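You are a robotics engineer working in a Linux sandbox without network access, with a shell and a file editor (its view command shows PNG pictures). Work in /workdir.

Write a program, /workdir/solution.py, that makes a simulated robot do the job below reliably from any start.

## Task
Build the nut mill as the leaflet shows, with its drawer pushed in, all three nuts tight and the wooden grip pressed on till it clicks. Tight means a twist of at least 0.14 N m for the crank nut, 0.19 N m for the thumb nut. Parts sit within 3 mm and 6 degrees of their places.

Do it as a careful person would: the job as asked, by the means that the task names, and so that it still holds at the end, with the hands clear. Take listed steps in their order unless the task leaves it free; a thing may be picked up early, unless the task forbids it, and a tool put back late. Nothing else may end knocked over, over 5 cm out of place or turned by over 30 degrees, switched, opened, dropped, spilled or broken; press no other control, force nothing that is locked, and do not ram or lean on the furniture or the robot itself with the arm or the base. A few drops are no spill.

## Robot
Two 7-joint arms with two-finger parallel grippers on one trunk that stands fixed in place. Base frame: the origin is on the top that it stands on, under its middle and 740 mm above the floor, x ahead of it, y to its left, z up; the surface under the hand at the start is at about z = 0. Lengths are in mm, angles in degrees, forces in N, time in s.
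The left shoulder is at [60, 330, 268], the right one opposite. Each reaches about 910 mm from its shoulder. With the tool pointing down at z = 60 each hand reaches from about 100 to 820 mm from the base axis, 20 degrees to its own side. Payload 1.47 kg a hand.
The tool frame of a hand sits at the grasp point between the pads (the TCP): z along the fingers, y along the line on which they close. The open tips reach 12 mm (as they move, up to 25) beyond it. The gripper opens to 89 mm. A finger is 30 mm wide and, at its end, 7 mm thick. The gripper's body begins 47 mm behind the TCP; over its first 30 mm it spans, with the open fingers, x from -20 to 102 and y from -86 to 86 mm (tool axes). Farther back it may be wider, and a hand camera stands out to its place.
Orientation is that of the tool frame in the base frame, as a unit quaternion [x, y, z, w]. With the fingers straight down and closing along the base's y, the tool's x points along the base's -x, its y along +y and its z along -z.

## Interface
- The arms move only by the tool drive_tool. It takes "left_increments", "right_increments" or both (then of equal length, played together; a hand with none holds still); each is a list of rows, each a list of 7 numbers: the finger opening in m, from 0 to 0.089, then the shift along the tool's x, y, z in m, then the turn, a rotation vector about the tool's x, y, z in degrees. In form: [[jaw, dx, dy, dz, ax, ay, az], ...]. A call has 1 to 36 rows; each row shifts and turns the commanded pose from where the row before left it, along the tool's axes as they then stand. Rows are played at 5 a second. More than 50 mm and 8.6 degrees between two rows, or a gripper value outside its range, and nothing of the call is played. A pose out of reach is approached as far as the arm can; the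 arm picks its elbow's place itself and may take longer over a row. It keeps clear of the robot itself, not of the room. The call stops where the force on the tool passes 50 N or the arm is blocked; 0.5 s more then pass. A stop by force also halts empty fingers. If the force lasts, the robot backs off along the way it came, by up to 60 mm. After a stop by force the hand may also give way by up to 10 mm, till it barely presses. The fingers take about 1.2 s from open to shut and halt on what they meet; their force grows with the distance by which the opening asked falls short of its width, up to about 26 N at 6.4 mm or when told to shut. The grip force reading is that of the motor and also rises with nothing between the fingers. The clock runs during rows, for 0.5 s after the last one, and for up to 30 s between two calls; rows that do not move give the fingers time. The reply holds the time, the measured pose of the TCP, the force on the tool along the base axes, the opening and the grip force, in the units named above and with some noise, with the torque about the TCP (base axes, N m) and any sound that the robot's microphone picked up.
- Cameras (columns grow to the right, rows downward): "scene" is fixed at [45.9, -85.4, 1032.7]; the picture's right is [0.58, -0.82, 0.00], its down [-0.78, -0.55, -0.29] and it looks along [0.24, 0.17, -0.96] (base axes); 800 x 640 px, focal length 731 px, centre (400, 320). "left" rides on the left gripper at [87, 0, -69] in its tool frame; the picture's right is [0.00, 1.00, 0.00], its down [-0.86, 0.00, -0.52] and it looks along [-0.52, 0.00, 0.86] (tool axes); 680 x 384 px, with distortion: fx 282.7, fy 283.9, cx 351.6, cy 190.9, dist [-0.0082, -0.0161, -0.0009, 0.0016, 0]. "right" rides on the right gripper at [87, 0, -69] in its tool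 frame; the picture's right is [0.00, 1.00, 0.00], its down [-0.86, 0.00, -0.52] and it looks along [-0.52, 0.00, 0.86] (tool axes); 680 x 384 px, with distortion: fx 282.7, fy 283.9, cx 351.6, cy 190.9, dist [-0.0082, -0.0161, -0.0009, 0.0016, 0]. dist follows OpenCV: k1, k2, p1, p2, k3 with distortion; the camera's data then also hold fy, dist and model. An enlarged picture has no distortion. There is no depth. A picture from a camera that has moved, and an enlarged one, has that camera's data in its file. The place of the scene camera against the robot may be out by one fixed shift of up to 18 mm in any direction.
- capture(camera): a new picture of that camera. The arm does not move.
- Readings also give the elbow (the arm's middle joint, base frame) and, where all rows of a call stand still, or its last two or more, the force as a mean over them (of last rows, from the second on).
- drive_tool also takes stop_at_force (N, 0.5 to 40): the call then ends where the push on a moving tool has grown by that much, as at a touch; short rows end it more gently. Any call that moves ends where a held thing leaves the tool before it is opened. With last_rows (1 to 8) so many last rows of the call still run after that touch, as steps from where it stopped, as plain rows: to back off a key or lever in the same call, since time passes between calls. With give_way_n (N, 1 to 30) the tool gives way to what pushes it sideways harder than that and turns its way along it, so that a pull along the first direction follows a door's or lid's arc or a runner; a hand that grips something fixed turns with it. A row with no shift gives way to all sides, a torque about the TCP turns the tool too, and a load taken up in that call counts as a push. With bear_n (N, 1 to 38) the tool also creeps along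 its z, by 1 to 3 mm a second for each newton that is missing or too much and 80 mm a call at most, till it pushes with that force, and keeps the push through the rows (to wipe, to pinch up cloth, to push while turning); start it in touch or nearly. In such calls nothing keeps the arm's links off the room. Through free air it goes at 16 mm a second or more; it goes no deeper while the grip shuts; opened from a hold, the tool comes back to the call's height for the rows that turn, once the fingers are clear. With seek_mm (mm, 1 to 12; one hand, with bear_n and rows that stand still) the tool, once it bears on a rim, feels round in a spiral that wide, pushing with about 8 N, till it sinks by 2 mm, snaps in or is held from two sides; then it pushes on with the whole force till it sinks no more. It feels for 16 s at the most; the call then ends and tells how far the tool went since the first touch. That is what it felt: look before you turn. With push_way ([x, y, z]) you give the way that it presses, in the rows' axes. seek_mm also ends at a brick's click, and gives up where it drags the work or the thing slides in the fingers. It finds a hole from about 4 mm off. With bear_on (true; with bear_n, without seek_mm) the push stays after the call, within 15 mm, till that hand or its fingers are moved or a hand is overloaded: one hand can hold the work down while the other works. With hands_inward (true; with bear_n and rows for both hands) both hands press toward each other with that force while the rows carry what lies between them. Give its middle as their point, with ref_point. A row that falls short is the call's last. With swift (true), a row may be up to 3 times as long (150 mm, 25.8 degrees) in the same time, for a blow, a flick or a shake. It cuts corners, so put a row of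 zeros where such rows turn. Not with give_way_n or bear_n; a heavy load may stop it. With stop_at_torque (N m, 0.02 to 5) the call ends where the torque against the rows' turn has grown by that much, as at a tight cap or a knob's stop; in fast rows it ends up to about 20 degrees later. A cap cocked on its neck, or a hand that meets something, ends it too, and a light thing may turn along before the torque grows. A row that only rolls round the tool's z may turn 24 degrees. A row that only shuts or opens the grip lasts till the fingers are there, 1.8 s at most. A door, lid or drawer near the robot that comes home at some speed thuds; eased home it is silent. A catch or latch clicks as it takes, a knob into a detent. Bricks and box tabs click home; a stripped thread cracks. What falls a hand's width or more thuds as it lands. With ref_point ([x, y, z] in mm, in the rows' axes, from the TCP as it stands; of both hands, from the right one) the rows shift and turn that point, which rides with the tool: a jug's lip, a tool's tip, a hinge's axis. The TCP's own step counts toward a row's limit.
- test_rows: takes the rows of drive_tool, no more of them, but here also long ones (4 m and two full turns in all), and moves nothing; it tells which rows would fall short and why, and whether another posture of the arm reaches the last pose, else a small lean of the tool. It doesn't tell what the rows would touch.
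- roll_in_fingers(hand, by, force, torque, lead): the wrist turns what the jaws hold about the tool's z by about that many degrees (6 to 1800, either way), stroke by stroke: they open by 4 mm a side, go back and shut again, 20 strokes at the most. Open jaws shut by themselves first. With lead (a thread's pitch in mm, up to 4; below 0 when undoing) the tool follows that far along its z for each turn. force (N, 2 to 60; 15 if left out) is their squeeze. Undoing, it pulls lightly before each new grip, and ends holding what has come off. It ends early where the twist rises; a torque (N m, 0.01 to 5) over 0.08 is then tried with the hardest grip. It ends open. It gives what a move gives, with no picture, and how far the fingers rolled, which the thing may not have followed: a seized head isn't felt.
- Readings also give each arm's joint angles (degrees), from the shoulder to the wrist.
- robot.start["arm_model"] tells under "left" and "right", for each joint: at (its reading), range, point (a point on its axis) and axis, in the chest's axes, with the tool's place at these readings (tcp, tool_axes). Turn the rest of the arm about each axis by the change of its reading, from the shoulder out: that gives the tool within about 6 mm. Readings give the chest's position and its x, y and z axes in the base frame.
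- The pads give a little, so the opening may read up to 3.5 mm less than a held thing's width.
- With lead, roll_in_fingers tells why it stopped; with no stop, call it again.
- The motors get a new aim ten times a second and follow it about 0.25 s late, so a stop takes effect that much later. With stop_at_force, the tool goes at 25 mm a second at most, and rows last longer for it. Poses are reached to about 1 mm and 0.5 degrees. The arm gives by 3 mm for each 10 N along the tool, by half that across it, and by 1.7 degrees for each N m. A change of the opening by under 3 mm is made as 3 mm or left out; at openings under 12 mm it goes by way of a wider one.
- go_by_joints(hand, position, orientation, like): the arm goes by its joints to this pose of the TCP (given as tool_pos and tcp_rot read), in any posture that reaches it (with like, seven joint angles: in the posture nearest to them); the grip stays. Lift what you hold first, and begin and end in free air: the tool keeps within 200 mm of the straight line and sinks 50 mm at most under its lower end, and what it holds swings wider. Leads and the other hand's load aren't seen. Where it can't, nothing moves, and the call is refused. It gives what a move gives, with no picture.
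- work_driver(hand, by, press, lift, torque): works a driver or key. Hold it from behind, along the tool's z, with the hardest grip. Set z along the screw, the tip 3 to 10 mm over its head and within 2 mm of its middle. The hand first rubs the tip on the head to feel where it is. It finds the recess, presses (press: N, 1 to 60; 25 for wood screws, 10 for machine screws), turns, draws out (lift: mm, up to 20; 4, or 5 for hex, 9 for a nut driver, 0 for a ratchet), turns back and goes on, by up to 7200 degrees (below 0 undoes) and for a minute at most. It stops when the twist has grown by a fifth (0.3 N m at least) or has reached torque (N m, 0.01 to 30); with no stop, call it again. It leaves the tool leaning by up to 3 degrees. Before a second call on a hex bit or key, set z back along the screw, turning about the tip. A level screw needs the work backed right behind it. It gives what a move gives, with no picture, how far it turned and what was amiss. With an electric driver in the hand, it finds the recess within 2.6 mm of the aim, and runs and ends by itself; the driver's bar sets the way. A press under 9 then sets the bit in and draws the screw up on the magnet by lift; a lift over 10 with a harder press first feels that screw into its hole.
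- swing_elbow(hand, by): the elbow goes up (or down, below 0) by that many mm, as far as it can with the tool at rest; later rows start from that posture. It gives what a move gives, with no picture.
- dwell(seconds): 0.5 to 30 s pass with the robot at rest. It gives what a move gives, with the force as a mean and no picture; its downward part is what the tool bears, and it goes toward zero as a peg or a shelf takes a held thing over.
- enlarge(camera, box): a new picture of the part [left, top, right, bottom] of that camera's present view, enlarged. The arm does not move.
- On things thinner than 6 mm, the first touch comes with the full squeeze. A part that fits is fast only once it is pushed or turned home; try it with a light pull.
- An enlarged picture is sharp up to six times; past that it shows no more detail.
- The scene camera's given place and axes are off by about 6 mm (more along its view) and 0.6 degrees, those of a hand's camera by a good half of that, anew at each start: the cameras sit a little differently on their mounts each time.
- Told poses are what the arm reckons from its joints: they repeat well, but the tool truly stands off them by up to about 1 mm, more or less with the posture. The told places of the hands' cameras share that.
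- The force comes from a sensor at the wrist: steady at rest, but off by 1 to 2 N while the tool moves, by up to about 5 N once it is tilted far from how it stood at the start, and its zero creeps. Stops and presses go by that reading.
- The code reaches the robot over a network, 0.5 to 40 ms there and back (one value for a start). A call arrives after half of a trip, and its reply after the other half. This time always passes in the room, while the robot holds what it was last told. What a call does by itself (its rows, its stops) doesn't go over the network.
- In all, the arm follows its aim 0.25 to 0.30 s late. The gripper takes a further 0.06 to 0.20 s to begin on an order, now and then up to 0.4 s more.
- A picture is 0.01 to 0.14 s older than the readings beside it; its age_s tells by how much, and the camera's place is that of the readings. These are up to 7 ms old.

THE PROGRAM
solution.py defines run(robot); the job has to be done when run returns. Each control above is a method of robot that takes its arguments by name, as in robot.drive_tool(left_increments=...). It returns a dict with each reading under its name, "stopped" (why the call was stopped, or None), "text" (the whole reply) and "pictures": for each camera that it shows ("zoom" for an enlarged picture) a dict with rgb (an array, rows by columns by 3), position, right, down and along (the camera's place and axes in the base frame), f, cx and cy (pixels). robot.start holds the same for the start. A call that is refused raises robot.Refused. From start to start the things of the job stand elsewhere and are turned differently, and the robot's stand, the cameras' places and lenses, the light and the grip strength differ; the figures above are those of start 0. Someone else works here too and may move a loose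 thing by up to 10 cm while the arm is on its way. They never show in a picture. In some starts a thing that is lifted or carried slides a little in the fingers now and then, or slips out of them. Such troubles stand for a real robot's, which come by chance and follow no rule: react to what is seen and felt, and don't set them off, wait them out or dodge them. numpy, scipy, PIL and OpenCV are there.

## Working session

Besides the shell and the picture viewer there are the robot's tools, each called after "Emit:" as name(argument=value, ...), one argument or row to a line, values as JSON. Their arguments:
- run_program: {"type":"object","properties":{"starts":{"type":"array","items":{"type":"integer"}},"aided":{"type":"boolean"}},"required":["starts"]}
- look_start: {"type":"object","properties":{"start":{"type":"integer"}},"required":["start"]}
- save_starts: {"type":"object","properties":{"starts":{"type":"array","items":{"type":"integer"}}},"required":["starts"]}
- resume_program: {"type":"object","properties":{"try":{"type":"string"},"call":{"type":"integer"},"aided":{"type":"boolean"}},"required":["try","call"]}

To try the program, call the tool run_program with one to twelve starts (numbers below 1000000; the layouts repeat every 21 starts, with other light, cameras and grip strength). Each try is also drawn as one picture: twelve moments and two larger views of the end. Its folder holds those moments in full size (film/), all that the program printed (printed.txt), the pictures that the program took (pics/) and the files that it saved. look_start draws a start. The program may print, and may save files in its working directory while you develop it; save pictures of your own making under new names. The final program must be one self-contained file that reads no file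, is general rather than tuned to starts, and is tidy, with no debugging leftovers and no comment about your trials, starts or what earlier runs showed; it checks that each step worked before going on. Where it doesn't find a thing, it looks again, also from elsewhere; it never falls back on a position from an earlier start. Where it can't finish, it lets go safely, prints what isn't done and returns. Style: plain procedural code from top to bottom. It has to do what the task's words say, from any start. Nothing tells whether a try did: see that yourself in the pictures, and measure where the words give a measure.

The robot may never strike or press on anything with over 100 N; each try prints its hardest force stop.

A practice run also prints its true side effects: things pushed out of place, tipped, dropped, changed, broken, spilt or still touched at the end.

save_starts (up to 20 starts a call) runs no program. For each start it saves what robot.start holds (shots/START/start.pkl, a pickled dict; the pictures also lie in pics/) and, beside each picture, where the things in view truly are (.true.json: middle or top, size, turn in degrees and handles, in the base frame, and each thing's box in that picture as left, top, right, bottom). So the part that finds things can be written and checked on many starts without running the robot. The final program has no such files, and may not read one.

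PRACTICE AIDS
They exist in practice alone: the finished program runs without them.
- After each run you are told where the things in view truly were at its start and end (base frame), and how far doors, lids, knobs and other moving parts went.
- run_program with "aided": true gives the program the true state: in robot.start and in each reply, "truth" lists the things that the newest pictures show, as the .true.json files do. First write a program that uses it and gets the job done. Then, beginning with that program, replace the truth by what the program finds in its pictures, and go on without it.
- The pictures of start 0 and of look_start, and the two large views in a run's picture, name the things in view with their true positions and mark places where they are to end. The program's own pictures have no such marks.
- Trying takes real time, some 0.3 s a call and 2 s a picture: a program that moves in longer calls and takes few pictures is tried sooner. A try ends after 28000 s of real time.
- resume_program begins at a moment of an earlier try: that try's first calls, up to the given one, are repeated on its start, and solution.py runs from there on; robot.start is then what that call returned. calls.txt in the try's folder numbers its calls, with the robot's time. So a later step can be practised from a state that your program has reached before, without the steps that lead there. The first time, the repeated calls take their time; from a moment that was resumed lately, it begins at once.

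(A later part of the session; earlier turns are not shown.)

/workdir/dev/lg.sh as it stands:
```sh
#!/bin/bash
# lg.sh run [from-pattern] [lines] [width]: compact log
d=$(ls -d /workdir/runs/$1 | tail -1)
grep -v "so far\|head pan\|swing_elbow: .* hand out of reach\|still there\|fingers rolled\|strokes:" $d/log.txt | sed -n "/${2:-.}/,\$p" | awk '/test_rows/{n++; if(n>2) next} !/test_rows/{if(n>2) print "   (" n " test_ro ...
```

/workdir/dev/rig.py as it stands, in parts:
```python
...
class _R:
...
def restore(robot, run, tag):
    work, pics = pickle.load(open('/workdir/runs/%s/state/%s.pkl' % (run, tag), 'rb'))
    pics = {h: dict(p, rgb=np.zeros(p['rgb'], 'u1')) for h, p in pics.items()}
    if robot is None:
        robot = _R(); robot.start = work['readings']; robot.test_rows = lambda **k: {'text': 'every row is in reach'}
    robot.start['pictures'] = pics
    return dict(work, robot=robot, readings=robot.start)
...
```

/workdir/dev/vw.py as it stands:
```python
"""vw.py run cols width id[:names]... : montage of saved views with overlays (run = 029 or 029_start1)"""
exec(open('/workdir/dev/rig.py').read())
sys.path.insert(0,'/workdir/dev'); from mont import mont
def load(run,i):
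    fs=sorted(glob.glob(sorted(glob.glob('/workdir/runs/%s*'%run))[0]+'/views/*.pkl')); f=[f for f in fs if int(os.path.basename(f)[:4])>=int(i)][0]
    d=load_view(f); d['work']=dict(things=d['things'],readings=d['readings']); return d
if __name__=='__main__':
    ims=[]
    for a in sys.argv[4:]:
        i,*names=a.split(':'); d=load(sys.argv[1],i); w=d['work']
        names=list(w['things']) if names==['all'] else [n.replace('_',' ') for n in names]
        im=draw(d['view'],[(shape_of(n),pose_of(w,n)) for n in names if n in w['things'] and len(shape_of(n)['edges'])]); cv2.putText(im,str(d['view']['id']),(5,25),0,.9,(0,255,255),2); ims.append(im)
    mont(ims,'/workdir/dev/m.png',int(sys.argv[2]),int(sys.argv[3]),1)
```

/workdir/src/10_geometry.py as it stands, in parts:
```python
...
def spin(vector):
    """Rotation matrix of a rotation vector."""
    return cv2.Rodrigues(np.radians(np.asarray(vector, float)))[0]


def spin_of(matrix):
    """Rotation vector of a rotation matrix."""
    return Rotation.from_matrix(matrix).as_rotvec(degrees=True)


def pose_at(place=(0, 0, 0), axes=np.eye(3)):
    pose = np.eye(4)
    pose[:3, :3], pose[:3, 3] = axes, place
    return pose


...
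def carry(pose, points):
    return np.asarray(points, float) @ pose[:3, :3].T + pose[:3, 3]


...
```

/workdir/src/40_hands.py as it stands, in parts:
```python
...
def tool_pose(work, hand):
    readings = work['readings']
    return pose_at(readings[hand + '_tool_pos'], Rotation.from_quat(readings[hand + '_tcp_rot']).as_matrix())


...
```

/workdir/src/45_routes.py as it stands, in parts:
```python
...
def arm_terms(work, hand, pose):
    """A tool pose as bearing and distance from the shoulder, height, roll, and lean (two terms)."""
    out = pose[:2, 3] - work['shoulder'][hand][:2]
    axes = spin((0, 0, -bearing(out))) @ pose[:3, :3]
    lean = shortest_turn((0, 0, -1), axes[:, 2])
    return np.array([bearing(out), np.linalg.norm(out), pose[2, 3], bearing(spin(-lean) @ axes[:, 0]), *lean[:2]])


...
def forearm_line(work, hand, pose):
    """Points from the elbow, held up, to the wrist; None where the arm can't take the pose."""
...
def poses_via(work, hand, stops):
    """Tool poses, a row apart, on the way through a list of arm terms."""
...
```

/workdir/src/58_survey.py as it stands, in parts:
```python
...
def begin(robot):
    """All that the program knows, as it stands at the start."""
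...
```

Emit:
run_program(
  starts=[1,8,10,0,2,3],
  aided=true,
)

```text
start 1: the program ran to its end; ended at 1063 s after 725 calls; force stops 0; side effects: none; picture: runs/031_start1/film.png
truly, at the start (base frame, mm): mill body middle [400.0, 69.0, 73.0], turned -90.0 degrees; meal drawer middle [139.0, 16.0, 19.0], turned -121.0 degrees; burr ring middle [383.0, 413.0, 12.0], turned 6.0 degrees; cone shaft middle [416.0, -132.0, 73.0], turned -94.0 degrees; brass hopper middle [459.0, 239.0, 26.0], turned -153.0 degrees; bridge bar middle [371.0, -130.0, 23.0], turned -94.0 degrees; nylon bush middle [279.0, 97.0, 5.0], turned 134.0 degrees; knurled collar middle [296.0, 44.0, 8.0], turned -115.0 degrees; crank arm middle [569.0, -222.0, 19.0], turned 24.0 degrees; long spacer middle [475.0, -86.0, 30.0], turned -174.0 degrees; long spacer middle [478.0, 357.0, 30.0], turned -60.0 degrees; wooden grip middle [187.0, -75.0, 12.0], turned 176.0 degrees; crank nut middle [415.0, -257.0, 9.0], turned 102.0 degrees; thumb nut middle [68.0, -140.0, 9.0], turned 77.0 degrees; thumb nut middle [514.0, 64.0, 9.0], turned -132.0 degrees; parts board middle [374.0, -130.0, 9.0], turned -94.0 degrees
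truly, at the end (base frame, mm): mill body middle [400.0, 69.0, 73.0], turned -90.0 degrees; meal drawer middle [380.0, 70.0, 29.0], turned -90.0 degrees; burr ring middle [400.0, 69.0, 76.0], turned -38.0 degrees; cone shaft middle [399.0, 69.0, 119.0], turned -86.0 degrees; brass hopper middle [401.0, 68.0, 96.0], turned 177.0 degrees; bridge bar middle [400.0, 69.0, 129.0], turned -90.0 degrees; nylon bush middle [399.0, 69.0, 139.0], turned 75.0 degrees; knurled collar middle [399.0, 70.0, 152.0], turned 171.0 degrees; crank arm middle [359.0, 67.0, 170.0], turned -176.0 degrees; long spacer middle [400.0, 10.0, 94.0], turned 149.0 degrees; long spacer middle [400.0, 127.0, 94.0], turned -152.0 degrees; wooden grip middle [187.0, -75.0, 12.0], turned 176.0 degrees; crank nut middle [415.0, -257.0, 9.0], turned 102.0 degrees; thumb nut middle [399.0, 127.0, 143.0], turned 177.0 degrees; thumb nut middle [400.0, 11.0, 143.0], turned -70.0 degrees; kulfi mould middle [321.0, -530.0, 43.0], turned 90.0 degrees
At 220 s: the ring is not where it was.
At 1047 s: the left hand was stopped in row 6 (left hand): the arm was blocked (forearm on something outside); the commanded pose is now the measured one.
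At 1052 s: the left hand was stopped in row 3 (left hand): the arm was blocked (forearm on something outside); the commanded pose is now the measured one.
At 1055 s: the left hand was stopped in row 2 (left hand): the arm was blocked (forearm on something outside); the commanded pose is now the measured one.
At 1058 s: the left hand was stopped in row 3 (left hand): the arm was blocked (forearm on something outside); the commanded pose is now the measured one.
At 1060 s: the left hand was stopped in row 3 (left hand): the arm was blocked (forearm on something outside); the commanded pose is now the measured one.
At 1063 s: the left hand was stopped in row 3 (left hand): the arm was blocked (forearm on something outside); the commanded pose is now the measured one.
Not done: fitting the crank nut, fitting the grip, pressing the grip on, turning the crank to its place

start 8: the program ran to its end; ended at 176 s after 210 calls; force stops 0; side effects: none; picture: runs/031_start8/film.png
truly, at the start (base frame, mm): mill body middle [346.0, 57.0, 73.0], turned -20.0 degrees; meal drawer middle [169.0, 98.0, 19.0], turned 7.0 degrees; burr ring middle [311.0, 396.0, 12.0], turned -158.0 degrees; cone shaft middle [463.0, -168.0, 73.0], turned -93.0 degrees; brass hopper middle [571.0, 375.0, 26.0], turned -37.0 degrees; bridge bar middle [418.0, -165.0, 23.0], turned -93.0 degrees; nylon bush middle [419.0, 218.0, 5.0], turned -148.0 degrees; knurled collar middle [206.0, -101.0, 8.0], turned -82.0 degrees; crank arm middle [477.0, 126.0, 16.0], turned -83.0 degrees; long spacer middle [318.0, 248.0, 30.0], turned 156.0 degrees; long spacer middle [431.0, 175.0, 30.0], turned -105.0 degrees; wooden grip middle [490.0, 7.0, 12.0], turned 127.0 degrees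; crank nut middle [210.0, -21.0, 9.0], turned 159.0 degrees; thumb nut middle [319.0, -244.0, 9.0], turned -36.0 degrees; thumb nut middle [247.0, -202.0, 9.0], turned -21.0 degrees; parts board middle [421.0, -166.0, 9.0], turned -93.0 degrees
truly, at the end (base frame, mm): mill body middle [346.0, 57.0, 73.0], turned -20.0 degrees; meal drawer middle [234.0, 166.0, 19.0], turned 4.0 degrees; burr ring middle [311.0, 396.0, 12.0], turned -158.0 degrees; cone shaft middle [463.0, -168.0, 73.0], turned -93.0 degrees; brass hopper middle [571.0, 375.0, 26.0], turned -37.0 degrees; bridge bar middle [418.0, -165.0, 23.0], turned -93.0 degrees; nylon bush middle [419.0, 218.0, 5.0], turned -148.0 degrees; knurled collar middle [206.0, -101.0, 8.0], turned -82.0 degrees; crank arm middle [477.0, 126.0, 16.0], turned -83.0 degrees; long spacer middle [318.0, 248.0, 30.0], turned 156.0 degrees; long spacer middle [431.0, 175.0, 30.0], turned -105.0 degrees; wooden grip middle [490.0, 7.0, 12.0], turned 127.0 degrees; crank nut middle [210.0, -21.0, 9.0], turned 159.0 degrees; thumb nut middle [319.0, -244.0, 9.0], turned -36.0 degrees; thumb nut middle [247.0, -202.0, 9.0], turned -21.0 degrees; kulfi mould middle [321.0, -530.0, 43.0], turned 90.0 degrees
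At 116 s: the drawer is not where it was.
At 122 s: the left hand was stopped in row 2 (left hand): the arm was blocked (forearm on something outside); the commanded pose is now the measured one.
At 124 s: the left hand was stopped in row 3 (left hand): the arm was blocked (forearm on something outside); the commanded pose is now the measured one.
At 131 s: the left hand was stopped in row 3 (left hand): the arm was blocked (forearm on something outside); the commanded pose is now the measured one.
At 172 s: the left hand was stopped in row 5 (left hand): the arm was blocked (forearm on something outside); the commanded pose is now the measured one.
Not done: setting the drawer in, pushing the drawer home, fitting the ring, fitting the shaft, fitting the hopper, fitting the spacer 1, fitting the spacer 2, fitting the bar, fitting the thumb nut 1, fitting the thumb nut 2, fitting the bush, fitting the collar, fitting the crank, fitting the crank nut, fitting the grip, pressing the grip on, turning the crank to its place

start 10: the program ran to its end; ended at 1727 s after 1299 calls; force stops 0; side effects: none; picture: runs/031_start10/film.png
truly, at the start (base frame, mm): mill body middle [451.0, 245.0, 73.0], turned -82.0 degrees; meal drawer middle [136.0, 474.0, 19.0], turned 9.0 degrees; burr ring middle [453.0, 432.0, 12.0], turned 79.0 degrees; cone shaft middle [428.0, 26.0, 73.0], turned -102.0 degrees; brass hopper middle [326.0, 568.0, 26.0], turned 12.0 degrees; bridge bar middle [384.0, 36.0, 23.0], turned -102.0 degrees; nylon bush middle [166.0, 93.0, 5.0], turned 10.0 degrees; knurled collar middle [261.0, 258.0, 8.0], turned 97.0 degrees; crank arm middle [216.0, 25.0, 16.0], turned 142.0 degrees; long spacer middle [345.0, 222.0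, 30.0], turned 20.0 degrees; long spacer middle [314.0, 343.0, 30.0], turned -157.0 degrees; wooden grip middle [224.0, 115.0, 12.0], turned 100.0 degrees; crank nut middle [270.0, 165.0, 9.0], turned 154.0 degrees; thumb nut middle [145.0, 174.0, 9.0], turned 145.0 degrees; thumb nut middle [238.0, 358.0, 9.0], turned 164.0 degrees; parts board middle [387.0, 35.0, 9.0], turned -102.0 degrees
truly, at the end (base frame, mm): mill body middle [451.0, 246.0, 73.0], turned -82.0 degrees; meal drawer middle [431.0, 242.0, 29.0], turned -82.0 degrees; burr ring middle [450.0, 246.0, 76.0], turned -4.0 degrees; cone shaft middle [451.0, 246.0, 119.0], turned 39.0 degrees; brass hopper middle [451.0, 246.0, 96.0], turned -113.0 degrees; bridge bar middle [450.0, 246.0, 129.0], turned -82.0 degrees; nylon bush middle [451.0, 246.0, 139.0], turned -12.0 degrees; knurled collar middle [451.0, 245.0, 151.0], turned 149.0 degrees; crank arm middle [477.0, 216.0, 173.0], turned -50.0 degrees; long spacer middle [443.0, 304.0, 94.0], turned -69.0 degrees; long spacer middle [458.0, 188.0, 94.0], turned -57.0 degrees; wooden grip middle [224.0, 115.0, 12.0], turned 100.0 degrees; crank nut middle [452.0, 245.0, 180.0], turned 144.0 degrees; thumb nut middle [443.0, 303.0, 143.0], turned 99.0 degrees; thumb nut middle [458.0, 188.0, 143.0], turned 113.0 degrees; kulfi stand base middle [378.0, -480.0, 44.0], turned -90.0 degrees
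At 692 s: the left hand was stopped in row 8 (left hand): the held thing left the tool; the commanded pose is now the measured one.
At 706 s: the thumb nut 1 is not in the fingers.
At 1498 s: the crank nut has come off.
At 1556 s: the crank nut is not to be seen.
At 1612 s: the crank nut is not to be seen.
At 1670 s: the crank nut is not to be seen.
At 1727 s: the crank nut is not to be seen.
Not done: fitting the crank nut, fitting the grip, pressing the grip on, turning the crank to its place

start 0: the program ran to its end; ended at 196 s after 258 calls; force stops 0; side effects: none; picture: runs/031_start0/film.png
truly, at the start (base frame, mm): mill body middle [384.0, 38.0, 73.0], turned 4.0 degrees; meal drawer middle [465.0, 241.0, 19.0], turned -169.0 degrees; burr ring middle [161.0, 97.0, 12.0], turned -43.0 degrees; cone shaft middle [509.0, -151.0, 73.0], turned -93.0 degrees; brass hopper middle [354.0, 307.0, 26.0], turned -76.0 degrees; bridge bar middle [464.0, -149.0, 23.0], turned -93.0 degrees; nylon bush middle [268.0, -291.0, 5.0], turned 171.0 degrees; knurled collar middle [505.0, 3.0, 8.0], turned -168.0 degrees; crank arm middle [166.0, -150.0, 16.0], turned 95.0 degrees; long spacer middle [266.0, 409.0, 30.0], turned 86.0 degrees; long spacer middle [425.0, 140.0, 30.0], turned 161.0 degrees; wooden grip middle [170.0, -308.0, 12.0], turned -109.0 degrees; crank nut middle [255.0, 68.0, 9.0], turned -21.0 degrees; thumb nut middle [357.0, -156.0, 9.0], turned -173.0 degrees; thumb nut middle [299.0, 187.0, 9.0], turned 154.0 degrees; parts board middle [467.0, -149.0, 9.0], turned -93.0 degrees
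truly, at the end (base frame, mm): mill body middle [384.0, 38.0, 73.0], turned 4.0 degrees; meal drawer middle [465.0, 241.0, 19.0], turned -169.0 degrees; burr ring middle [161.0, 97.0, 12.0], turned -43.0 degrees; cone shaft middle [509.0, -151.0, 73.0], turned -93.0 degrees; brass hopper middle [354.0, 307.0, 26.0], turned -76.0 degrees; bridge bar middle [464.0, -149.0, 23.0], turned -93.0 degrees; nylon bush middle [268.0, -291.0, 5.0], turned 171.0 degrees; knurled collar middle [505.0, 3.0, 8.0], turned -168.0 degrees; crank arm middle [166.0, -150.0, 16.0], turned 95.0 degrees; long spacer middle [266.0, 409.0, 30.0], turned 86.0 degrees; long spacer middle [425.0, 140.0, 30.0], turned 161.0 degrees; wooden grip middle [170.0, -308.0, 12.0], turned -109.0 degrees; crank nut middle [214.0, 151.0, 9.0], turned -25.0 degrees; thumb nut middle [357.0, -156.0, 9.0], turned -173.0 degrees; thumb nut middle [299.0, 187.0, 9.0], turned 154.0 degrees; kulfi mould middle [321.0, -530.0, 43.0], turned 90.0 degrees
At 105 s: the crank nut is not where it was.
At 118 s: the left hand was stopped in row 5 (left hand): the arm was blocked (forearm on something outside); the commanded pose is now the measured one.
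At 121 s: the left hand was stopped in row 5 (left hand): the arm was blocked (forearm on something outside); the commanded pose is now the measured one.
At 156 s: the left hand was stopped in row 5 (left hand): the arm was blocked (forearm on something outside); the commanded pose is now the measured one.
At 193 s: the left hand was stopped in row 2 (left hand): the arm was blocked (forearm on something outside); the commanded pose is now the measured one.
Not done: setting the drawer in, pushing the drawer home, fitting the ring, fitting the shaft, fitting the hopper, fitting the spacer 1, fitting the spacer 2, fitting the bar, fitting the thumb nut 1, fitting the thumb nut 2, fitting the bush, fitting the collar, fitting the crank, fitting the crank nut, fitting the grip, pressing the grip on, turning the crank to its place

start 2: the program ran to its end; ended at 3209 s after 2933 calls; force stops 0; side effects: none; picture: runs/031_start2/film.png
truly, at the start (base frame, mm): mill body middle [390.0, 449.0, 73.0], turned -78.0 degrees; meal drawer middle [242.0, 536.0, 19.0], turned -179.0 degrees; burr ring middle [193.0, 783.0, 12.0], turned -106.0 degrees; cone shaft middle [486.0, 213.0, 73.0], turned -91.0 degrees; brass hopper middle [346.0, 685.0, 26.0], turned 55.0 degrees; bridge bar middle [441.0, 213.0, 23.0], turned -91.0 degrees; nylon bush middle [377.0, 576.0, 5.0], turned -120.0 degrees; knurled collar middle [103.0, 258.0, 8.0], turned 175.0 degrees; crank arm middle [305.0, 233.0, 16.0], turned 101.0 degrees; long spacer middle [459.0, 595.0, 30.0], turned 102.0 degrees; long spacer middle [396.0, 845.0, 30.0], turned 60.0 degrees; wooden grip middle [259.0, 386.0, 12.0], turned -41.0 degrees; crank nut middle [192.0, 398.0, 9.0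], turned -15.0 degrees; thumb nut middle [512.0, 351.0, 9.0], turned -72.0 degrees; thumb nut middle [289.0, 138.0, 9.0], turned 50.0 degrees; kulfi mould middle [321.0, 26.0, 43.0], turned 90.0 degrees
truly, at the end (base frame, mm): mill body middle [434.0, 450.0, 73.0], turned -106.0 degrees; meal drawer middle [415.0, 455.0, 29.0], turned -106.0 degrees; burr ring middle [434.0, 450.0, 76.0], turned -122.0 degrees; cone shaft middle [434.0, 451.0, 119.0], turned -125.0 degrees; brass hopper middle [435.0, 450.0, 96.0], turned 54.0 degrees; bridge bar middle [433.0, 450.0, 129.0], turned 74.0 degrees; nylon bush middle [435.0, 450.0, 139.0], turned -136.0 degrees; knurled collar middle [103.0, 258.0, 8.0], turned 175.0 degrees; crank arm middle [305.0, 233.0, 16.0], turned 101.0 degrees; long spacer middle [450.0, 507.0, 94.0], turned 132.0 degrees; long spacer middle [417.0, 395.0, 94.0], turned -141.0 degrees; wooden grip middle [259.0, 386.0, 12.0], turned -41.0 degrees; crank nut middle [192.0, 398.0, 9.0], turned -15.0 degrees; thumb nut middle [417.0, 395.0, 143.0], turned -126.0 degrees; thumb nut middle [450.0, 506.0, 143.0], turned 73.0 degrees; bamboo stick middle [428.0, -505.0, 74.0], turned 90.0 degrees
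At 151 s: the mill did not follow.
At 813 s: the thumb nut 2 is not in the fingers.
At 1161 s: no hand can take the collar.
At 1590 s: no hand can take the collar.
At 2000 s: no hand can take the collar.
At 2476 s: no hand can take the collar.
At 2883 s: no hand can take the collar.
Not done: fitting the collar, fitting the crank, fitting the crank nut, fitting the grip, pressing the grip on, turning the crank to its place

start 3: the program ran to its end; ended at 473 s after 585 calls; force stops 0; side effects: none; picture: runs/031_start3/film.png
truly, at the start (base frame, mm): mill body middle [557.0, 407.0, 73.0], turned -6.0 degrees; meal drawer middle [333.0, 84.0, 19.0], turned 48.0 degrees; burr ring middle [320.0, 245.0, 12.0], turned -84.0 degrees; cone shaft middle [479.0, -146.0, 73.0], turned -97.0 degrees; brass hopper middle [294.0, 378.0, 26.0], turned -115.0 degrees; bridge bar middle [435.0, -141.0, 23.0], turned -97.0 degrees; nylon bush middle [230.0, -32.0, 5.0], turned 20.0 degrees; knurled collar middle [264.0, -242.0, 8.0], turned 103.0 degrees; crank arm middle [205.0, -11.0, 16.0], turned 65.0 degrees; long spacer middle [451.0, 228.0, 30.0], turned 77.0 degrees; long spacer middle [401.0, 219.0, 30.0], turned 128.0 degrees; wooden grip middle [237.0, -128.0, 12.0], turned 144.0 degrees; crank nut middle [215.0, -185.0, 9.0], turned -98.0 degrees; thumb nut middle [431.0, 42.0, 9.0], turned -10.0 degrees; thumb nut middle [315.0, -79.0, 9.0], turned -117.0 degrees; leaflet middle [647.0, 60.0, 135.0], turned -90.0 degrees
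truly, at the end (base frame, mm): mill body middle [474.0, 377.0, 73.0], turned 5.0 degrees; meal drawer middle [481.0, 291.0, 25.0], turned 5.0 degrees; burr ring middle [320.0, 245.0, 12.0], turned -84.0 degrees; cone shaft middle [479.0, -146.0, 73.0], turned -97.0 degrees; brass hopper middle [294.0, 378.0, 26.0], turned -115.0 degrees; bridge bar middle [435.0, -141.0, 23.0], turned -97.0 degrees; nylon bush middle [230.0, -32.0, 5.0], turned 20.0 degrees; knurled collar middle [264.0, -242.0, 8.0], turned 103.0 degrees; crank arm middle [205.0, -11.0, 16.0], turned 65.0 degrees; long spacer middle [450.0, 145.0, 30.0], turned 46.0 degrees; long spacer middle [401.0, 219.0, 30.0], turned 128.0 degrees; wooden grip middle [237.0, -128.0, 12.0], turned 144.0 degrees; crank nut middle [215.0, -185.0, 9.0], turned -98.0 degrees; thumb nut middle [431.0, 42.0, 9.0], turned -10.0 degrees; thumb nut middle [315.0, -79.0, 9.0], turned -117.0 degrees; kulfi mould middle [321.0, -530.0, 43.0], turned 90.0 degrees
At 280 s: the fingers do not get before the drawer.
At 330 s: the left hand was stopped in row 3 (left hand): the arm was blocked (forearm on something outside); the commanded pose is now the measured one.
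At 374 s: the fingers do not get before the drawer.
At 423 s: the fingers do not get before the drawer.
At 473 s: the fingers do not get before the drawer.
Not done: pushing the drawer home, fitting the ring, fitting the shaft, fitting the hopper, fitting the spacer 1, fitting the spacer 2, fitting the bar, fitting the thumb nut 1, fitting the thumb nut 2, fitting the bush, fitting the collar, fitting the crank, fitting the crank nut, fitting the grip, pressing the grip on, turning the crank to its place
```

```bash
cd /workdir; dev/lg.sh 031_start0 "STEP insert" 24; echo; dev/lg.sh 031_start8 "lens" 1;  dev/lg.sh 031_start8 "STEP insert" 14; echo; dev/lg.sh 031_start1 "STEP crank nut" 30; grep -h "MB" runs/031_*/log.txt | awk '{print $NF}' | sort -n | tail -1; cat > /tmp/a.py <<'E'
exec(open('/workdir/dev/rig.py').read())
for f in sorted(glob.glob('/workdir/runs/031_start[0138]/state/mishap*.pkl')):
    run=f.split('/')[3]; w=restore(None,run,f.split('/')[-1][:-4]); r=w['readings']; t=tool_pose(w,'left'); fl=forearm_line(w,'left',t)
    print(run,f.split('/')[-1],t[:3,3],arm_terms(w,'left',t)[3:],np.array(r['left_joint angles']),r['left_elbow'],fl is not None and fl[0],w['table'][1])
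E
python /tmp/a.py
```

```text
STEP insert_drawer 115 MB 288
 plan [2, 0] to [305.2 62. 0 ] y-9.2 t0.0 blockers ['crank nut']
 measure crank nut [256. 72.7 0 ] y0.0 t0.0 moved [0.6 4.9 0 ] 0.0 score ['0.00']
MISHAP the crank nut is not where it was
CHECKPOINT mishap121 call 121
STEP make_safe 121 MB 288
STEP survey 123 MB 288
 #126 drive_tool: the left forearm leant on something, up to 56 N
 #126 drive_tool: stopped in row 5 (left hand): the arm was blocked (forearm on something outside); 
MISHAP the left hand was stopped in row 5 (left hand): the arm was blocked (forearm on something outside); 
CHECKPOINT mishap126 call 126
STEP make_safe 126 MB 288
STEP survey 126 MB 288
 #129 drive_tool: the left forearm leant on something, up to 59 N
 #129 drive_tool: stopped in row 5 (left hand): the arm was blocked (forearm on something outside); 
MISHAP the left hand was stopped in row 5 (left hand): the arm was blocked (forearm on something outside); 
CHECKPOINT mishap129 call 129
STEP make_safe 129 MB 288
STEP survey 129 MB 288
 #190 drive_tool: the left forearm leant on something, up to 63 N
 #190 drive_tool: stopped in row 5 (left hand): the arm was blocked (forearm on something outside); 
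MISHAP the left hand was stopped in row 5 (left hand): the arm was blocked (forearm on something outside); 
CHECKPOINT mishap190 call 190
STEP make_safe 190 MB 288

 lens [0.7 -35.7 -111.7] [2. -40.6 -105.1] body [346.9 58.2 0 ] y-20.0 t0.0 table [-50 -1000 745 520]
STEP insert_drawer 123 MB 286
 plan [] to [346.9 58.2 0 ] y-20.0 t0.0 blockers []
 measure drawer [176.3 99.6 0 ] y4.7 t0.0 moved [6.3 2.1 0 ] -3.0 score ['0.00', '0.00']
MISHAP the drawer is not where it was
CHECKPOINT mishap130 call 130
STEP make_safe 130 MB 286
 #131 drive_tool: the left forearm leant on something, up to 58 N
 #131 drive_tool: stopped in row 18 (left hand): the arm was blocked (forearm on something outside); 
STEP survey 131 MB 286
 #133 drive_tool: the left forearm leant on something, up to 44 N
 #133 drive_tool: stopped in row 2 (left hand): the arm was blocked (forearm on something outside); 
MISHAP the left hand was stopped in row 2 (left hand): the arm was blocked (forearm on something outside); 
CHECKPOINT mishap133 call 133
STEP make_safe 133 MB 286

STEP crank nut 706 MB 286
 #709 drive_tool: the left forearm leant on something, up to 27 N
 #709 drive_tool: stopped in row 6 (left hand): the arm was blocked (forearm on something outside); 
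MISHAP the left hand was stopped in row 6 (left hand): the arm was blocked (forearm on something outside); 
CHECKPOINT mishap709 call 709
STEP make_safe 709 MB 286
 #710 drive_tool: the left forearm leant on something, up to 53 N
 #710 drive_tool: stopped in row 9 (left hand): the arm was blocked (forearm on something outside); 
STEP survey 710 MB 286
 #713 drive_tool: the left forearm leant on something, up to 29 N
 #713 drive_tool: stopped in row 3 (left hand): the arm was blocked (forearm on something outside); 
MISHAP the left hand was stopped in row 3 (left hand): the arm was blocked (forearm on something outside); 
CHECKPOINT mishap713 call 713
STEP make_safe 713 MB 286
STEP survey 713 MB 286
 #715 swing_elbow: the left forearm leant on something, up to 15 N
 #716 drive_tool: the left forearm leant on something, up to 44 N
 #716 drive_tool: stopped in row 2 (left hand): the arm was blocked (forearm on something outside); 
MISHAP the left hand was stopped in row 2 (left hand): the arm was blocked (forearm on something outside); 
CHECKPOINT mishap716 call 716
STEP make_safe 716 MB 286
STEP survey 716 MB 286
 #719 drive_tool: the left forearm leant on something, up to 23 N
 #719 drive_tool: stopped in row 3 (left hand): the arm was blocked (forearm on something outside); 
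MISHAP the left hand was stopped in row 3 (left hand): the arm was blocked (forearm on something outside); 
CHECKPOINT mishap719 call 719
STEP make_safe 719 MB 286
STEP survey 719 MB 286
 #722 drive_tool: the left forearm leant on something, up to 50 N
 #722 drive_tool: stopped in row 3 (left hand): the arm was blocked (forearm on something outside); 
296
031_start0 mishap121.pkl [254.8  67.6  67.6] [68.6 -0.2 -0. ] [ 42.   -9.4  12.  157.6   3.9  31.5  65.8] [55.1, 319.8, 564.9] [ 62.9 326.  565.5] [745 520]
031_start0 mishap126.pkl [373.9 229.2 280.4] [22.7 -0.1 -0. ] [ 30.3 -29.7 -10.3 135.5  -5.2  73.9  27.8] [-22.0, 389.0, 547.8] [-32.4 359.4 549.3] [745 520]
031_start0 mishap129.pkl [389.5 327.2 297.4] [-0.1  0.5  0.3] [ 21.6 -30.5 -16.4 132.4  -8.9  77.6   8.7] [-31.7, 383.0, 546.0] [-36.1 331.6 549.6] [745 520]
031_start0 mishap190.pkl [407.2 146.5 298.8] [ -5.   -2.1 -19.9] [ 29.3 -32.2  -2.1 141.3   1.4  51.   -6.3] [-37.1, 385.9, 544.0] [-40.6 378.7 543.8] [745 520]
031_start0 mishap255.pkl [399.4 151.4 299.1] [ -5.4  -2.5 -27. ] [ 26.  -39.2   0.4 149.1   4.9  43.3  -9.6] [-69.9, 392.9, 527.9] [-71.1 391.1 528.1] [745 520]
031_start1 mishap215.pkl [382.7 413.3  71.6] [-14.4   0.1  -0.3] [ -4.8  -8.9 -10.1 156.4  -3.1  32.2 -12.2] [65.0, 339.9, 566.1] [ 66.5 331.9 565.5] [750 520]
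031_start1 mishap709.pkl [399.  191.9 208.7] [42.9 -0.1  0.5] [ 56.1 -21.6 -31.3 138.5 -12.5  61.3  53.5] [46.0, 400.0, 557.0] [ 20.7 346.2 562.5] [750 520]
031_start1 mishap713.pkl [401.3 213.6 245.1] [35.9  0.6  1.1] [ 48.  -23.4 -25.4 134.4 -11.1  68.4  45.8] [28.0, 399.0, 556.0] [  7.7 348.6 560.4] [750 520]
031_start1 mishap716.pkl [399.8 216.7 245.7] [34.1  1.2  1.5] [ 41.4 -22.5 -19.7 134.5  -9.   68.6  42.3] [21.8, 387.0, 558.0] [  6.9 349.  560.2] [750 520]
031_start1 mishap719.pkl [401.5 243.6 258.7] [26.2  0.8  0.9] [ 33.8 -24.3 -16.5 134.2  -7.9  70.4  33.4] [6.0, 384.0, 556.0] [ -5.  347.5 557.9] [750 520]
031_start1 mishap722.pkl [399.2 285.7 278. ] [13.5  0.4  0.4] [ 29.3 -27.7 -17.9 133.4  -9.   73.8  22.1] [-12.0, 389.0, 551.0] [-21.3 341.4 554. ] [750 520]
031_start1 mishap725.pkl [393.9 312.5 290.4] [5.1 0.5 0.4] [ 23.9 -29.3 -16.5 132.7  -8.8  76.2  13.7] [-25.1, 384.0, 548.0] [-30.7 335.8 551.3] [750 520]
031_start3 mishap255.pkl [485.6 235.4  51. ] [-73.    0.3   0.2] [ 24.8  11.9 -11.9 135.7   4.1  33.  -75.9] [164.8, 293.1, 543.9] [167.9 305.6 544.5] [745 520]
031_start3 mishap322.pkl [394.5 156.  300. ] [ -6.1  -3.3 -31.3] [ 21.8 -43.7   3.6 153.5  11.   39.3 -15.1] [-93.8, 388.0, 516.1] [-90.4 395.7 516.4] [745 520]
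031_start3 mishap409.pkl [390.4 329.9 299.6] [ 0.  -0.1 -0.1] [ -8.8 -29.4   6.9 132.4   3.6  76.8  -3.5] [-35.8, 309.1, 549.0] [-37.3 329.7 549.4] [745 520]
031_start3 mishap498.pkl [390.4 329.2 299.7] [0.1 0.2 0.1] [-22.1 -30.7  17.7 132.1   8.9  77.7  -8.7] [-33.0, 275.0, 545.0] [-36.3 330.5 549.8] [745 520]
031_start3 mishap585.pkl [389.9 329.9 299.8] [-0.2 -0.2  0.3] [ -6.3 -29.    4.9 132.    2.6  77.3  -2.8] [-35.0, 315.0, 549.9] [-35.8 329.5 549.9] [745 520]
031_start8 mishap130.pkl [172.1  80.1  83.6] [-16.6  -0.2   0.1] [ 62.8 -23.8   3.5 166.8   2.4  37.  -18.4] [24.9, 391.0, 556.9] [ 31.  393.8 557.3] [745 520]
031_start8 mishap133.pkl [180.7  86.2 151.4] [-16.2   0.4   1.6] [ 60.8 -33.8   3.2 160.1   1.7  55.2 -17.5] [-1.2, 432.9, 541.1] [  8.1 437.1 540.9] [745 520]
031_start8 mishap136.pkl [190.7  92.3 161.2] [-15.9   0.6   3. ] [ 58.8 -33.6   2.8 157.9   1.   58.6 -16.5] [-3.0, 430.1, 541.0] [  4.3 434.3 541.2] [745 520]
031_start8 mishap141.pkl [312.5 162.1 228.4] [-8.3  0.4  2.4] [ 35.7 -31.2  -1.6 145.   -1.3  68.6  -7. ] [-26.0, 394.0, 546.1] [-28.6 389.7 545.9] [745 520]
031_start8 mishap207.pkl [405.  149.9 298.9] [ -5.5  -2.4 -22.6] [ 28.  -34.8  -1.5 144.3   2.5  48.   -7.8] [-49.1, 389.0, 539.1] [-52.6 382.8 538.5] [745 520]
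```

```bash
cd /workdir; for s in 0 1 2 3 8 10; do echo $s $(stat -c %y runs/031_start$s/solution.py | cut -c12-19) $(stat -c %y $(ls runs/031_start$s/views/* | head -1) | cut -c12-19) $(stat -c %y runs/031_start$s/log.txt | cut -c12-19) $(grep -o "cpu[0-9]*" runs/031_start$s/log.txt | tail -1); done; ls -l --time-style=+%T -tr runs/031_start2/state | awk '{printf "%s %s; ", $6,$7}'; cat > /tmp/a.py <<'E'
exec(open('/workdir/dev/rig.py').read())
start=pickle.load(open('/workdir/shots/10/start.pkl','rb')); r=_R(); r.start=start; work=begin(r); L='left'
def fk(angles):
    m=start['arm_model'][L]; motion=pose_at(start['chest position']); pts=[];ax=[]
    for p,a,at,q in zip(m['point'],m['axis'],m['at'],angles):
        pts.append(carry(motion,p)); ax.append(motion[:3,:3]@a); motion=motion@pose_at(p,spin(np.multiply(a,q-at)))@pose_at(-np.array(p))
    return np.array(pts),np.array(ax),motion@pose_at(m['tcp'],np.array(m['tool_axes']).T)
def sim(q,t):
    q=np.array(q,float); pts,ax,tool=fk(q)
    for g in poses_via(work,L,[arm_terms(work,L,tool),np.array(t,float)]):
        for _ in range(2):
            pts,ax,tool=fk(q); J=np.c_[np.cross(ax,tool[:3,3]-pts)*np.pi/180,ax].T
            q+=np.linalg.pinv(J)@np.r_[(g-tool)[:3,3],spin_of(g[:3,:3]@tool[:3,:3].T)]
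    print(q,fk(q)[0][3])
sim([17.3,-47.2,8.5,142.8,6.6,83.9,-7.1],(-30,250,300,150,0,0)); print('   -26.6 -60.6 33.7 140.4 28.7 94.9 113.9  [-135.9 199. 450. ]')
sim([14.9,-15.8,13.1,121.,4.,74.3,-3.3],(-30,400,300,150,0,0)); print('   -4.7 -18.1 30. 120.8 9.4 75. 141.9] [14. 300. 561.2]')
sim([-19.9,-11.8,0.1,117.6,-0.2,73.9,0.2],(-60,250,200,0,0,0)); print('   29.5 -50.8 26.1 158. 21.5 70.8 -20.5] [-123. 407. 489.9]')
sim([-6.7,-39.3,11.3,162.5,24.4,6.6,12.9],(0,420,300,0,25,-45)); print('   -33.2 -47. 41.2 158.5 -1.4 15.8 10.7] [-77.9 197.9 496.9]')
for f in sorted(glob.glob('/workdir/runs/031_start[018]/state/mishap*.pkl')):
    w=restore(None,f.split('/')[3],f.split('/')[-1][:-4]); pts,ax,_=fk(w['readings']['left_joint angles']); print('%.0f %.2f %.2f|'%(pts[3][1],ax[3][1],ax[4][1]),end=' ')
E
python /tmp/a.py
```

```text
0 02:27:30 02:27:33 02:31:12
1 02:27:46 02:27:49 02:43:53 cpu75
2 02:27:30 02:27:34 04:00:05 cpu78
3 02:27:30 02:27:35 02:35:27 cpu44
8 02:27:30 02:27:34 02:31:02
10 02:27:44 02:27:47 02:57:59 cpu82
 ; 02:30:35 mishap151.pkl; 02:32:23 step1.pkl; 02:32:35 step2.pkl; 02:33:01 step3.pkl; 02:33:24 step4.pkl; 02:33:54 step5.pkl; 02:34:16 step6.pkl; 02:35:05 step7.pkl; 02:36:31 step8.pkl; 02:39:43 step9.pkl; 02:40:18 mishap595.pkl; 02:45:24 step10.pkl; 02:45:54 step11.pkl; 03:00:20 mishap1103.pkl; 03:15:35 mishap1558.pkl; 03:29:55 mishap2016.pkl; 03:43:43 mishap2473.pkl; 04:00:05 mishap2933.pkl; [-26.7 -60.8  33.5 140.4  28.9  95.  113.9] [-136.2  199.   449.2]
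   -26.6 -60.6 33.7 140.4 28.7 94.9 113.9  [-135.9 199. 450. ]
[ -4.7 -18.   30.1 120.8   9.2  75.1 141.8] [ 15.  300.  560.7]
   -4.7 -18.1 30. 120.8 9.4 75. 141.9] [14. 300. 561.2]
[ 29.  -50.7  26.9 157.7  21.7  71.  -20.6] [-123.5  404.8  490. ]
   29.5 -50.8 26.1 158. 21.5 70.8 -20.5] [-123. 407. 489.9]
[-33.4 -47.2  41.4 158.5  -0.8  16.2  10.3] [-78.  197.5 495.8]
   -33.2 -47. 41.2 158.5 -1.4 15.8 10.7] [-77.9 197.9 496.9]
320 0.59 0.41| 389 0.93 0.37| 383 0.98 0.16| 386 0.89 0.44| 393 0.90 0.42| 340 0.97 -0.11| 400 0.88 0.47| 399 0.90 0.44| 387 0.91 0.41| 384 0.94 0.34| 389 0.96 0.26| 384 0.98 0.19| 391 0.41 0.54| 433 0.45 0.71| 430 0.48 0.72| 394 0.83 0.52| 390 0.89 0.43| 
```

```bash
cd /workdir
dev/lg.sh 031_start2 "STEP collar" 14 260; grep test_rows runs/031_start2/log.txt | sed 's/[0-9]\+//g; s/, //g' | sort | uniq -c | sort -rn | head -5 | cut -c1-220;  dev/lg.sh 031_start2 "STEP insert" 42; python dev/vw.py 031_start2 2 800 70 76
```

```text
STEP collar 754 MB 291
 test_rows: (row 29: the arm would meet the robot's body; short by 8.0 mm and 2.0 degrees; no clear posture reaches the last pose from here)
 test_rows: (row 28: the arm would meet the robot's body; short by 9.0 mm and 2.0 degrees; no clear posture reaches the last pose from here)
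 (27 test_rows)
 #786 drive_tool: right hand out of reach, approached as far as the arm can: row 15 (row 15: the arm would meet the robot's body; short by 12.0 mm and 1.0 degrees)
 test_rows: right hand would fall short: row 1, 2, 3 (row 1: the arm would meet the robot's body; short by 3.0 mm and 4.0 degrees; another posture of the arm reaches the last pose)
 test_rows: right hand would fall short: row 2, 3, 4 (row 2: the arm would meet the robot's body; short by 5.0 mm and 9.0 degrees; another posture of the arm reaches the last pose)
 (313 test_rows)
MISHAP no hand can take the collar
CHECKPOINT mishap1103 call 1103
STEP make_safe 1103 MB 291
STEP survey 1103 MB 291
STEP collar 1199 MB 291
 test_rows: (row 26: the arm would meet the robot's body; short by 12.0 mm and 7.0 degrees; no clear posture reaches the last pose from here; it does with the tool turne
    797    test_rows: right hand would fall short: row  (row : the arm would meet the robot's body; short by . mm and . degrees; no clear posture reaches the last pose from here)
    250    test_rows: right hand would fall short: row  (row : the arm would meet the other arm; short by . mm and . degrees; another posture of the arm reaches the last pose)
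    214    test_rows: left hand would fall short: row  (row : the arm would meet the robot's body; short by . mm and . degrees; no clear posture reaches the last pose from here)
    155    test_rows: right hand would fall short: row  (row : the arm would meet the other arm; short by . mm and . degrees; no clear posture reaches the last pose from here)
    100    test_rows: right hand would fall short: row  (row : the arm would meet the robot's body; short by . mm and . degrees; another posture of the arm reaches the last pose)
STEP insert_drawer 114 MB 262
 plan [4] to [413.4 450. 0 ] y-99.1 t0.0 blockers ['drawer']
 measure drawer [242.5 517.2 0 ] y1.0 t0.0 moved [0 -18.6 0 ] 179.8 score ['0.40', '0.41']
 measure drawer [242.3 536.6 0 ] y-179.1 t0.0 moved [-0.2 19.4 0 ] 179.9 score ['0.30', '0.36']
 measure drawer [242.2 535.5 0 ] y-179.1 t0.0 moved [-0.1 -1.2 0 ] 0.0 score ['0.40', '0.38']
#132 gripped drawer t124 [242.1 552.3 36.5] h91 F [0.0, -0.8, 0.2] op 55.1
 held drawer [0 0.1 0 ] 0.31
 slid? drawer [0 0 0] [0 0.1 0 ] 0.69 [0 0.1 0 ] [-0.1 0.1 -0.1] 0.69 true [7.6 1.5 -0.8]
#139 set down drawer short 0.4 t131 [224.2 634.6 36.7] h60 F [0.2, -0.4, 0.7] op 55.1
 plan [4] to [413.4 450. 0 ] y-99.1 t0.0 blockers []
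 measure body [389.8 449.1 0 ] y-77.7 t0.0 moved [-0.2 0.3 0 ] 0.0 score ['0.58']
#148 dragged 15.7 t146 [406.6 510.5 103.9] h92 F [5.3, 0.4, 0.0] op 7.5
 measure body [407.6 452.5 0 ] y-89.6 t0.0 moved [-5.7 2.3 0 ] 9.5 score ['0.57']
MISHAP the mill did not follow
CHECKPOINT mishap151 call 151
STEP make_safe 151 MB 262
STEP survey 152 MB 262
STEP insert_drawer 253 MB 291
 plan [4] to [430.9 448.9 0 ] y-110.8 t0.0 blockers []
 measure body [407.8 452.7 0 ] y-89.4 t0.0 moved [0.1 0.1 0 ] 0.1 score ['0.63']
#260 dragged 2.4 t226 [449.6 506.1 103.7] h81 F [-6.6, 5.1, 0.0] op 7.5
 measure body [433.7 450.5 0 ] y-106.5 t0.0 moved [2.7 1.4 0 ] 4.3 score ['0.60']
 plan [] to [433.7 450.5 0 ] y-106.5 t0.0 blockers []
 measure drawer [215.9 619.6 0 ] y149.9 t0.0 moved [-1. -0.7 0 ] 0.1 score ['0.46', '0.42']
#277 gripped drawer t247 [224.2 634.3 36.1] h60 F [-0.5, -0.3, 0.1] op 55.1
 held drawer [0 0.2 0 ] 0.25
 peek [-119.2 -30.6 -99.6]
 measure body [433.9 450.6 0 ] y-106.4 t0.0 moved [0.1 0 0 ] 0.0 score ['0.58']
 slid? drawer [0 -0.1 -0.1] [0 -0.1 0 ] 0.49 [-0.1 -0.1 -0.1] [-0.1 -0.3 0.1] 0.53 true [3.7 1.9 0.1]
 slid? drawer [0 0.1 -0.3] [0 -0.2 0 ] 0.52 [0.2 0.1 -0.6] [0.1 -0.3 0 ] 0.55 true [3.2 1.1 -0.5]
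#294 drawer short 1.3 t268 [352.9 473.9 48.8] h164 F [-0.5, -0.5, -1.0] op 54.9
CHECKPOINT step1 call 296
STEP push_drawer 296 MB 291
#300 pushed [0.2 -88.6 45. ] y90.0 t179.7 t284 [348.8 475.4 45. ] h-16 F [-1.7, 0.2, -0.1] op 0.0
 measure body [433.5 450. 0 ] y-106.1 t0.0 moved [-0.3 -0.5 0 ] 0.3 score ['0.69']
 measure drawer [415. 454.5 10. ] y-106.1 t0.0 moved [0.2 -0.9 0 ] 0.0 score ['0.57']
 drawer at [0.8 -19. 10. ] y0.0 t0.0
CHECKPOINT step2 call 305
STEP ring 305 MB 291
 measure ring [193.4 783.3 0 ] y0.0 t0.0 moved [-1.1 0.5 0 ] 0.0 score ['0.62']
#318 gripped ring t305 [192.8 783.4 33.7] h45 F [-0.2, -0.7, -0.2] op 47.6
 held ring [0 0.1 0 ] 0.61
```

View /workdir/runs/031_start2/film/00.png

```text
The path /workdir/runs/031_start2/film/00.png does not exist. Please provide a valid path.
```

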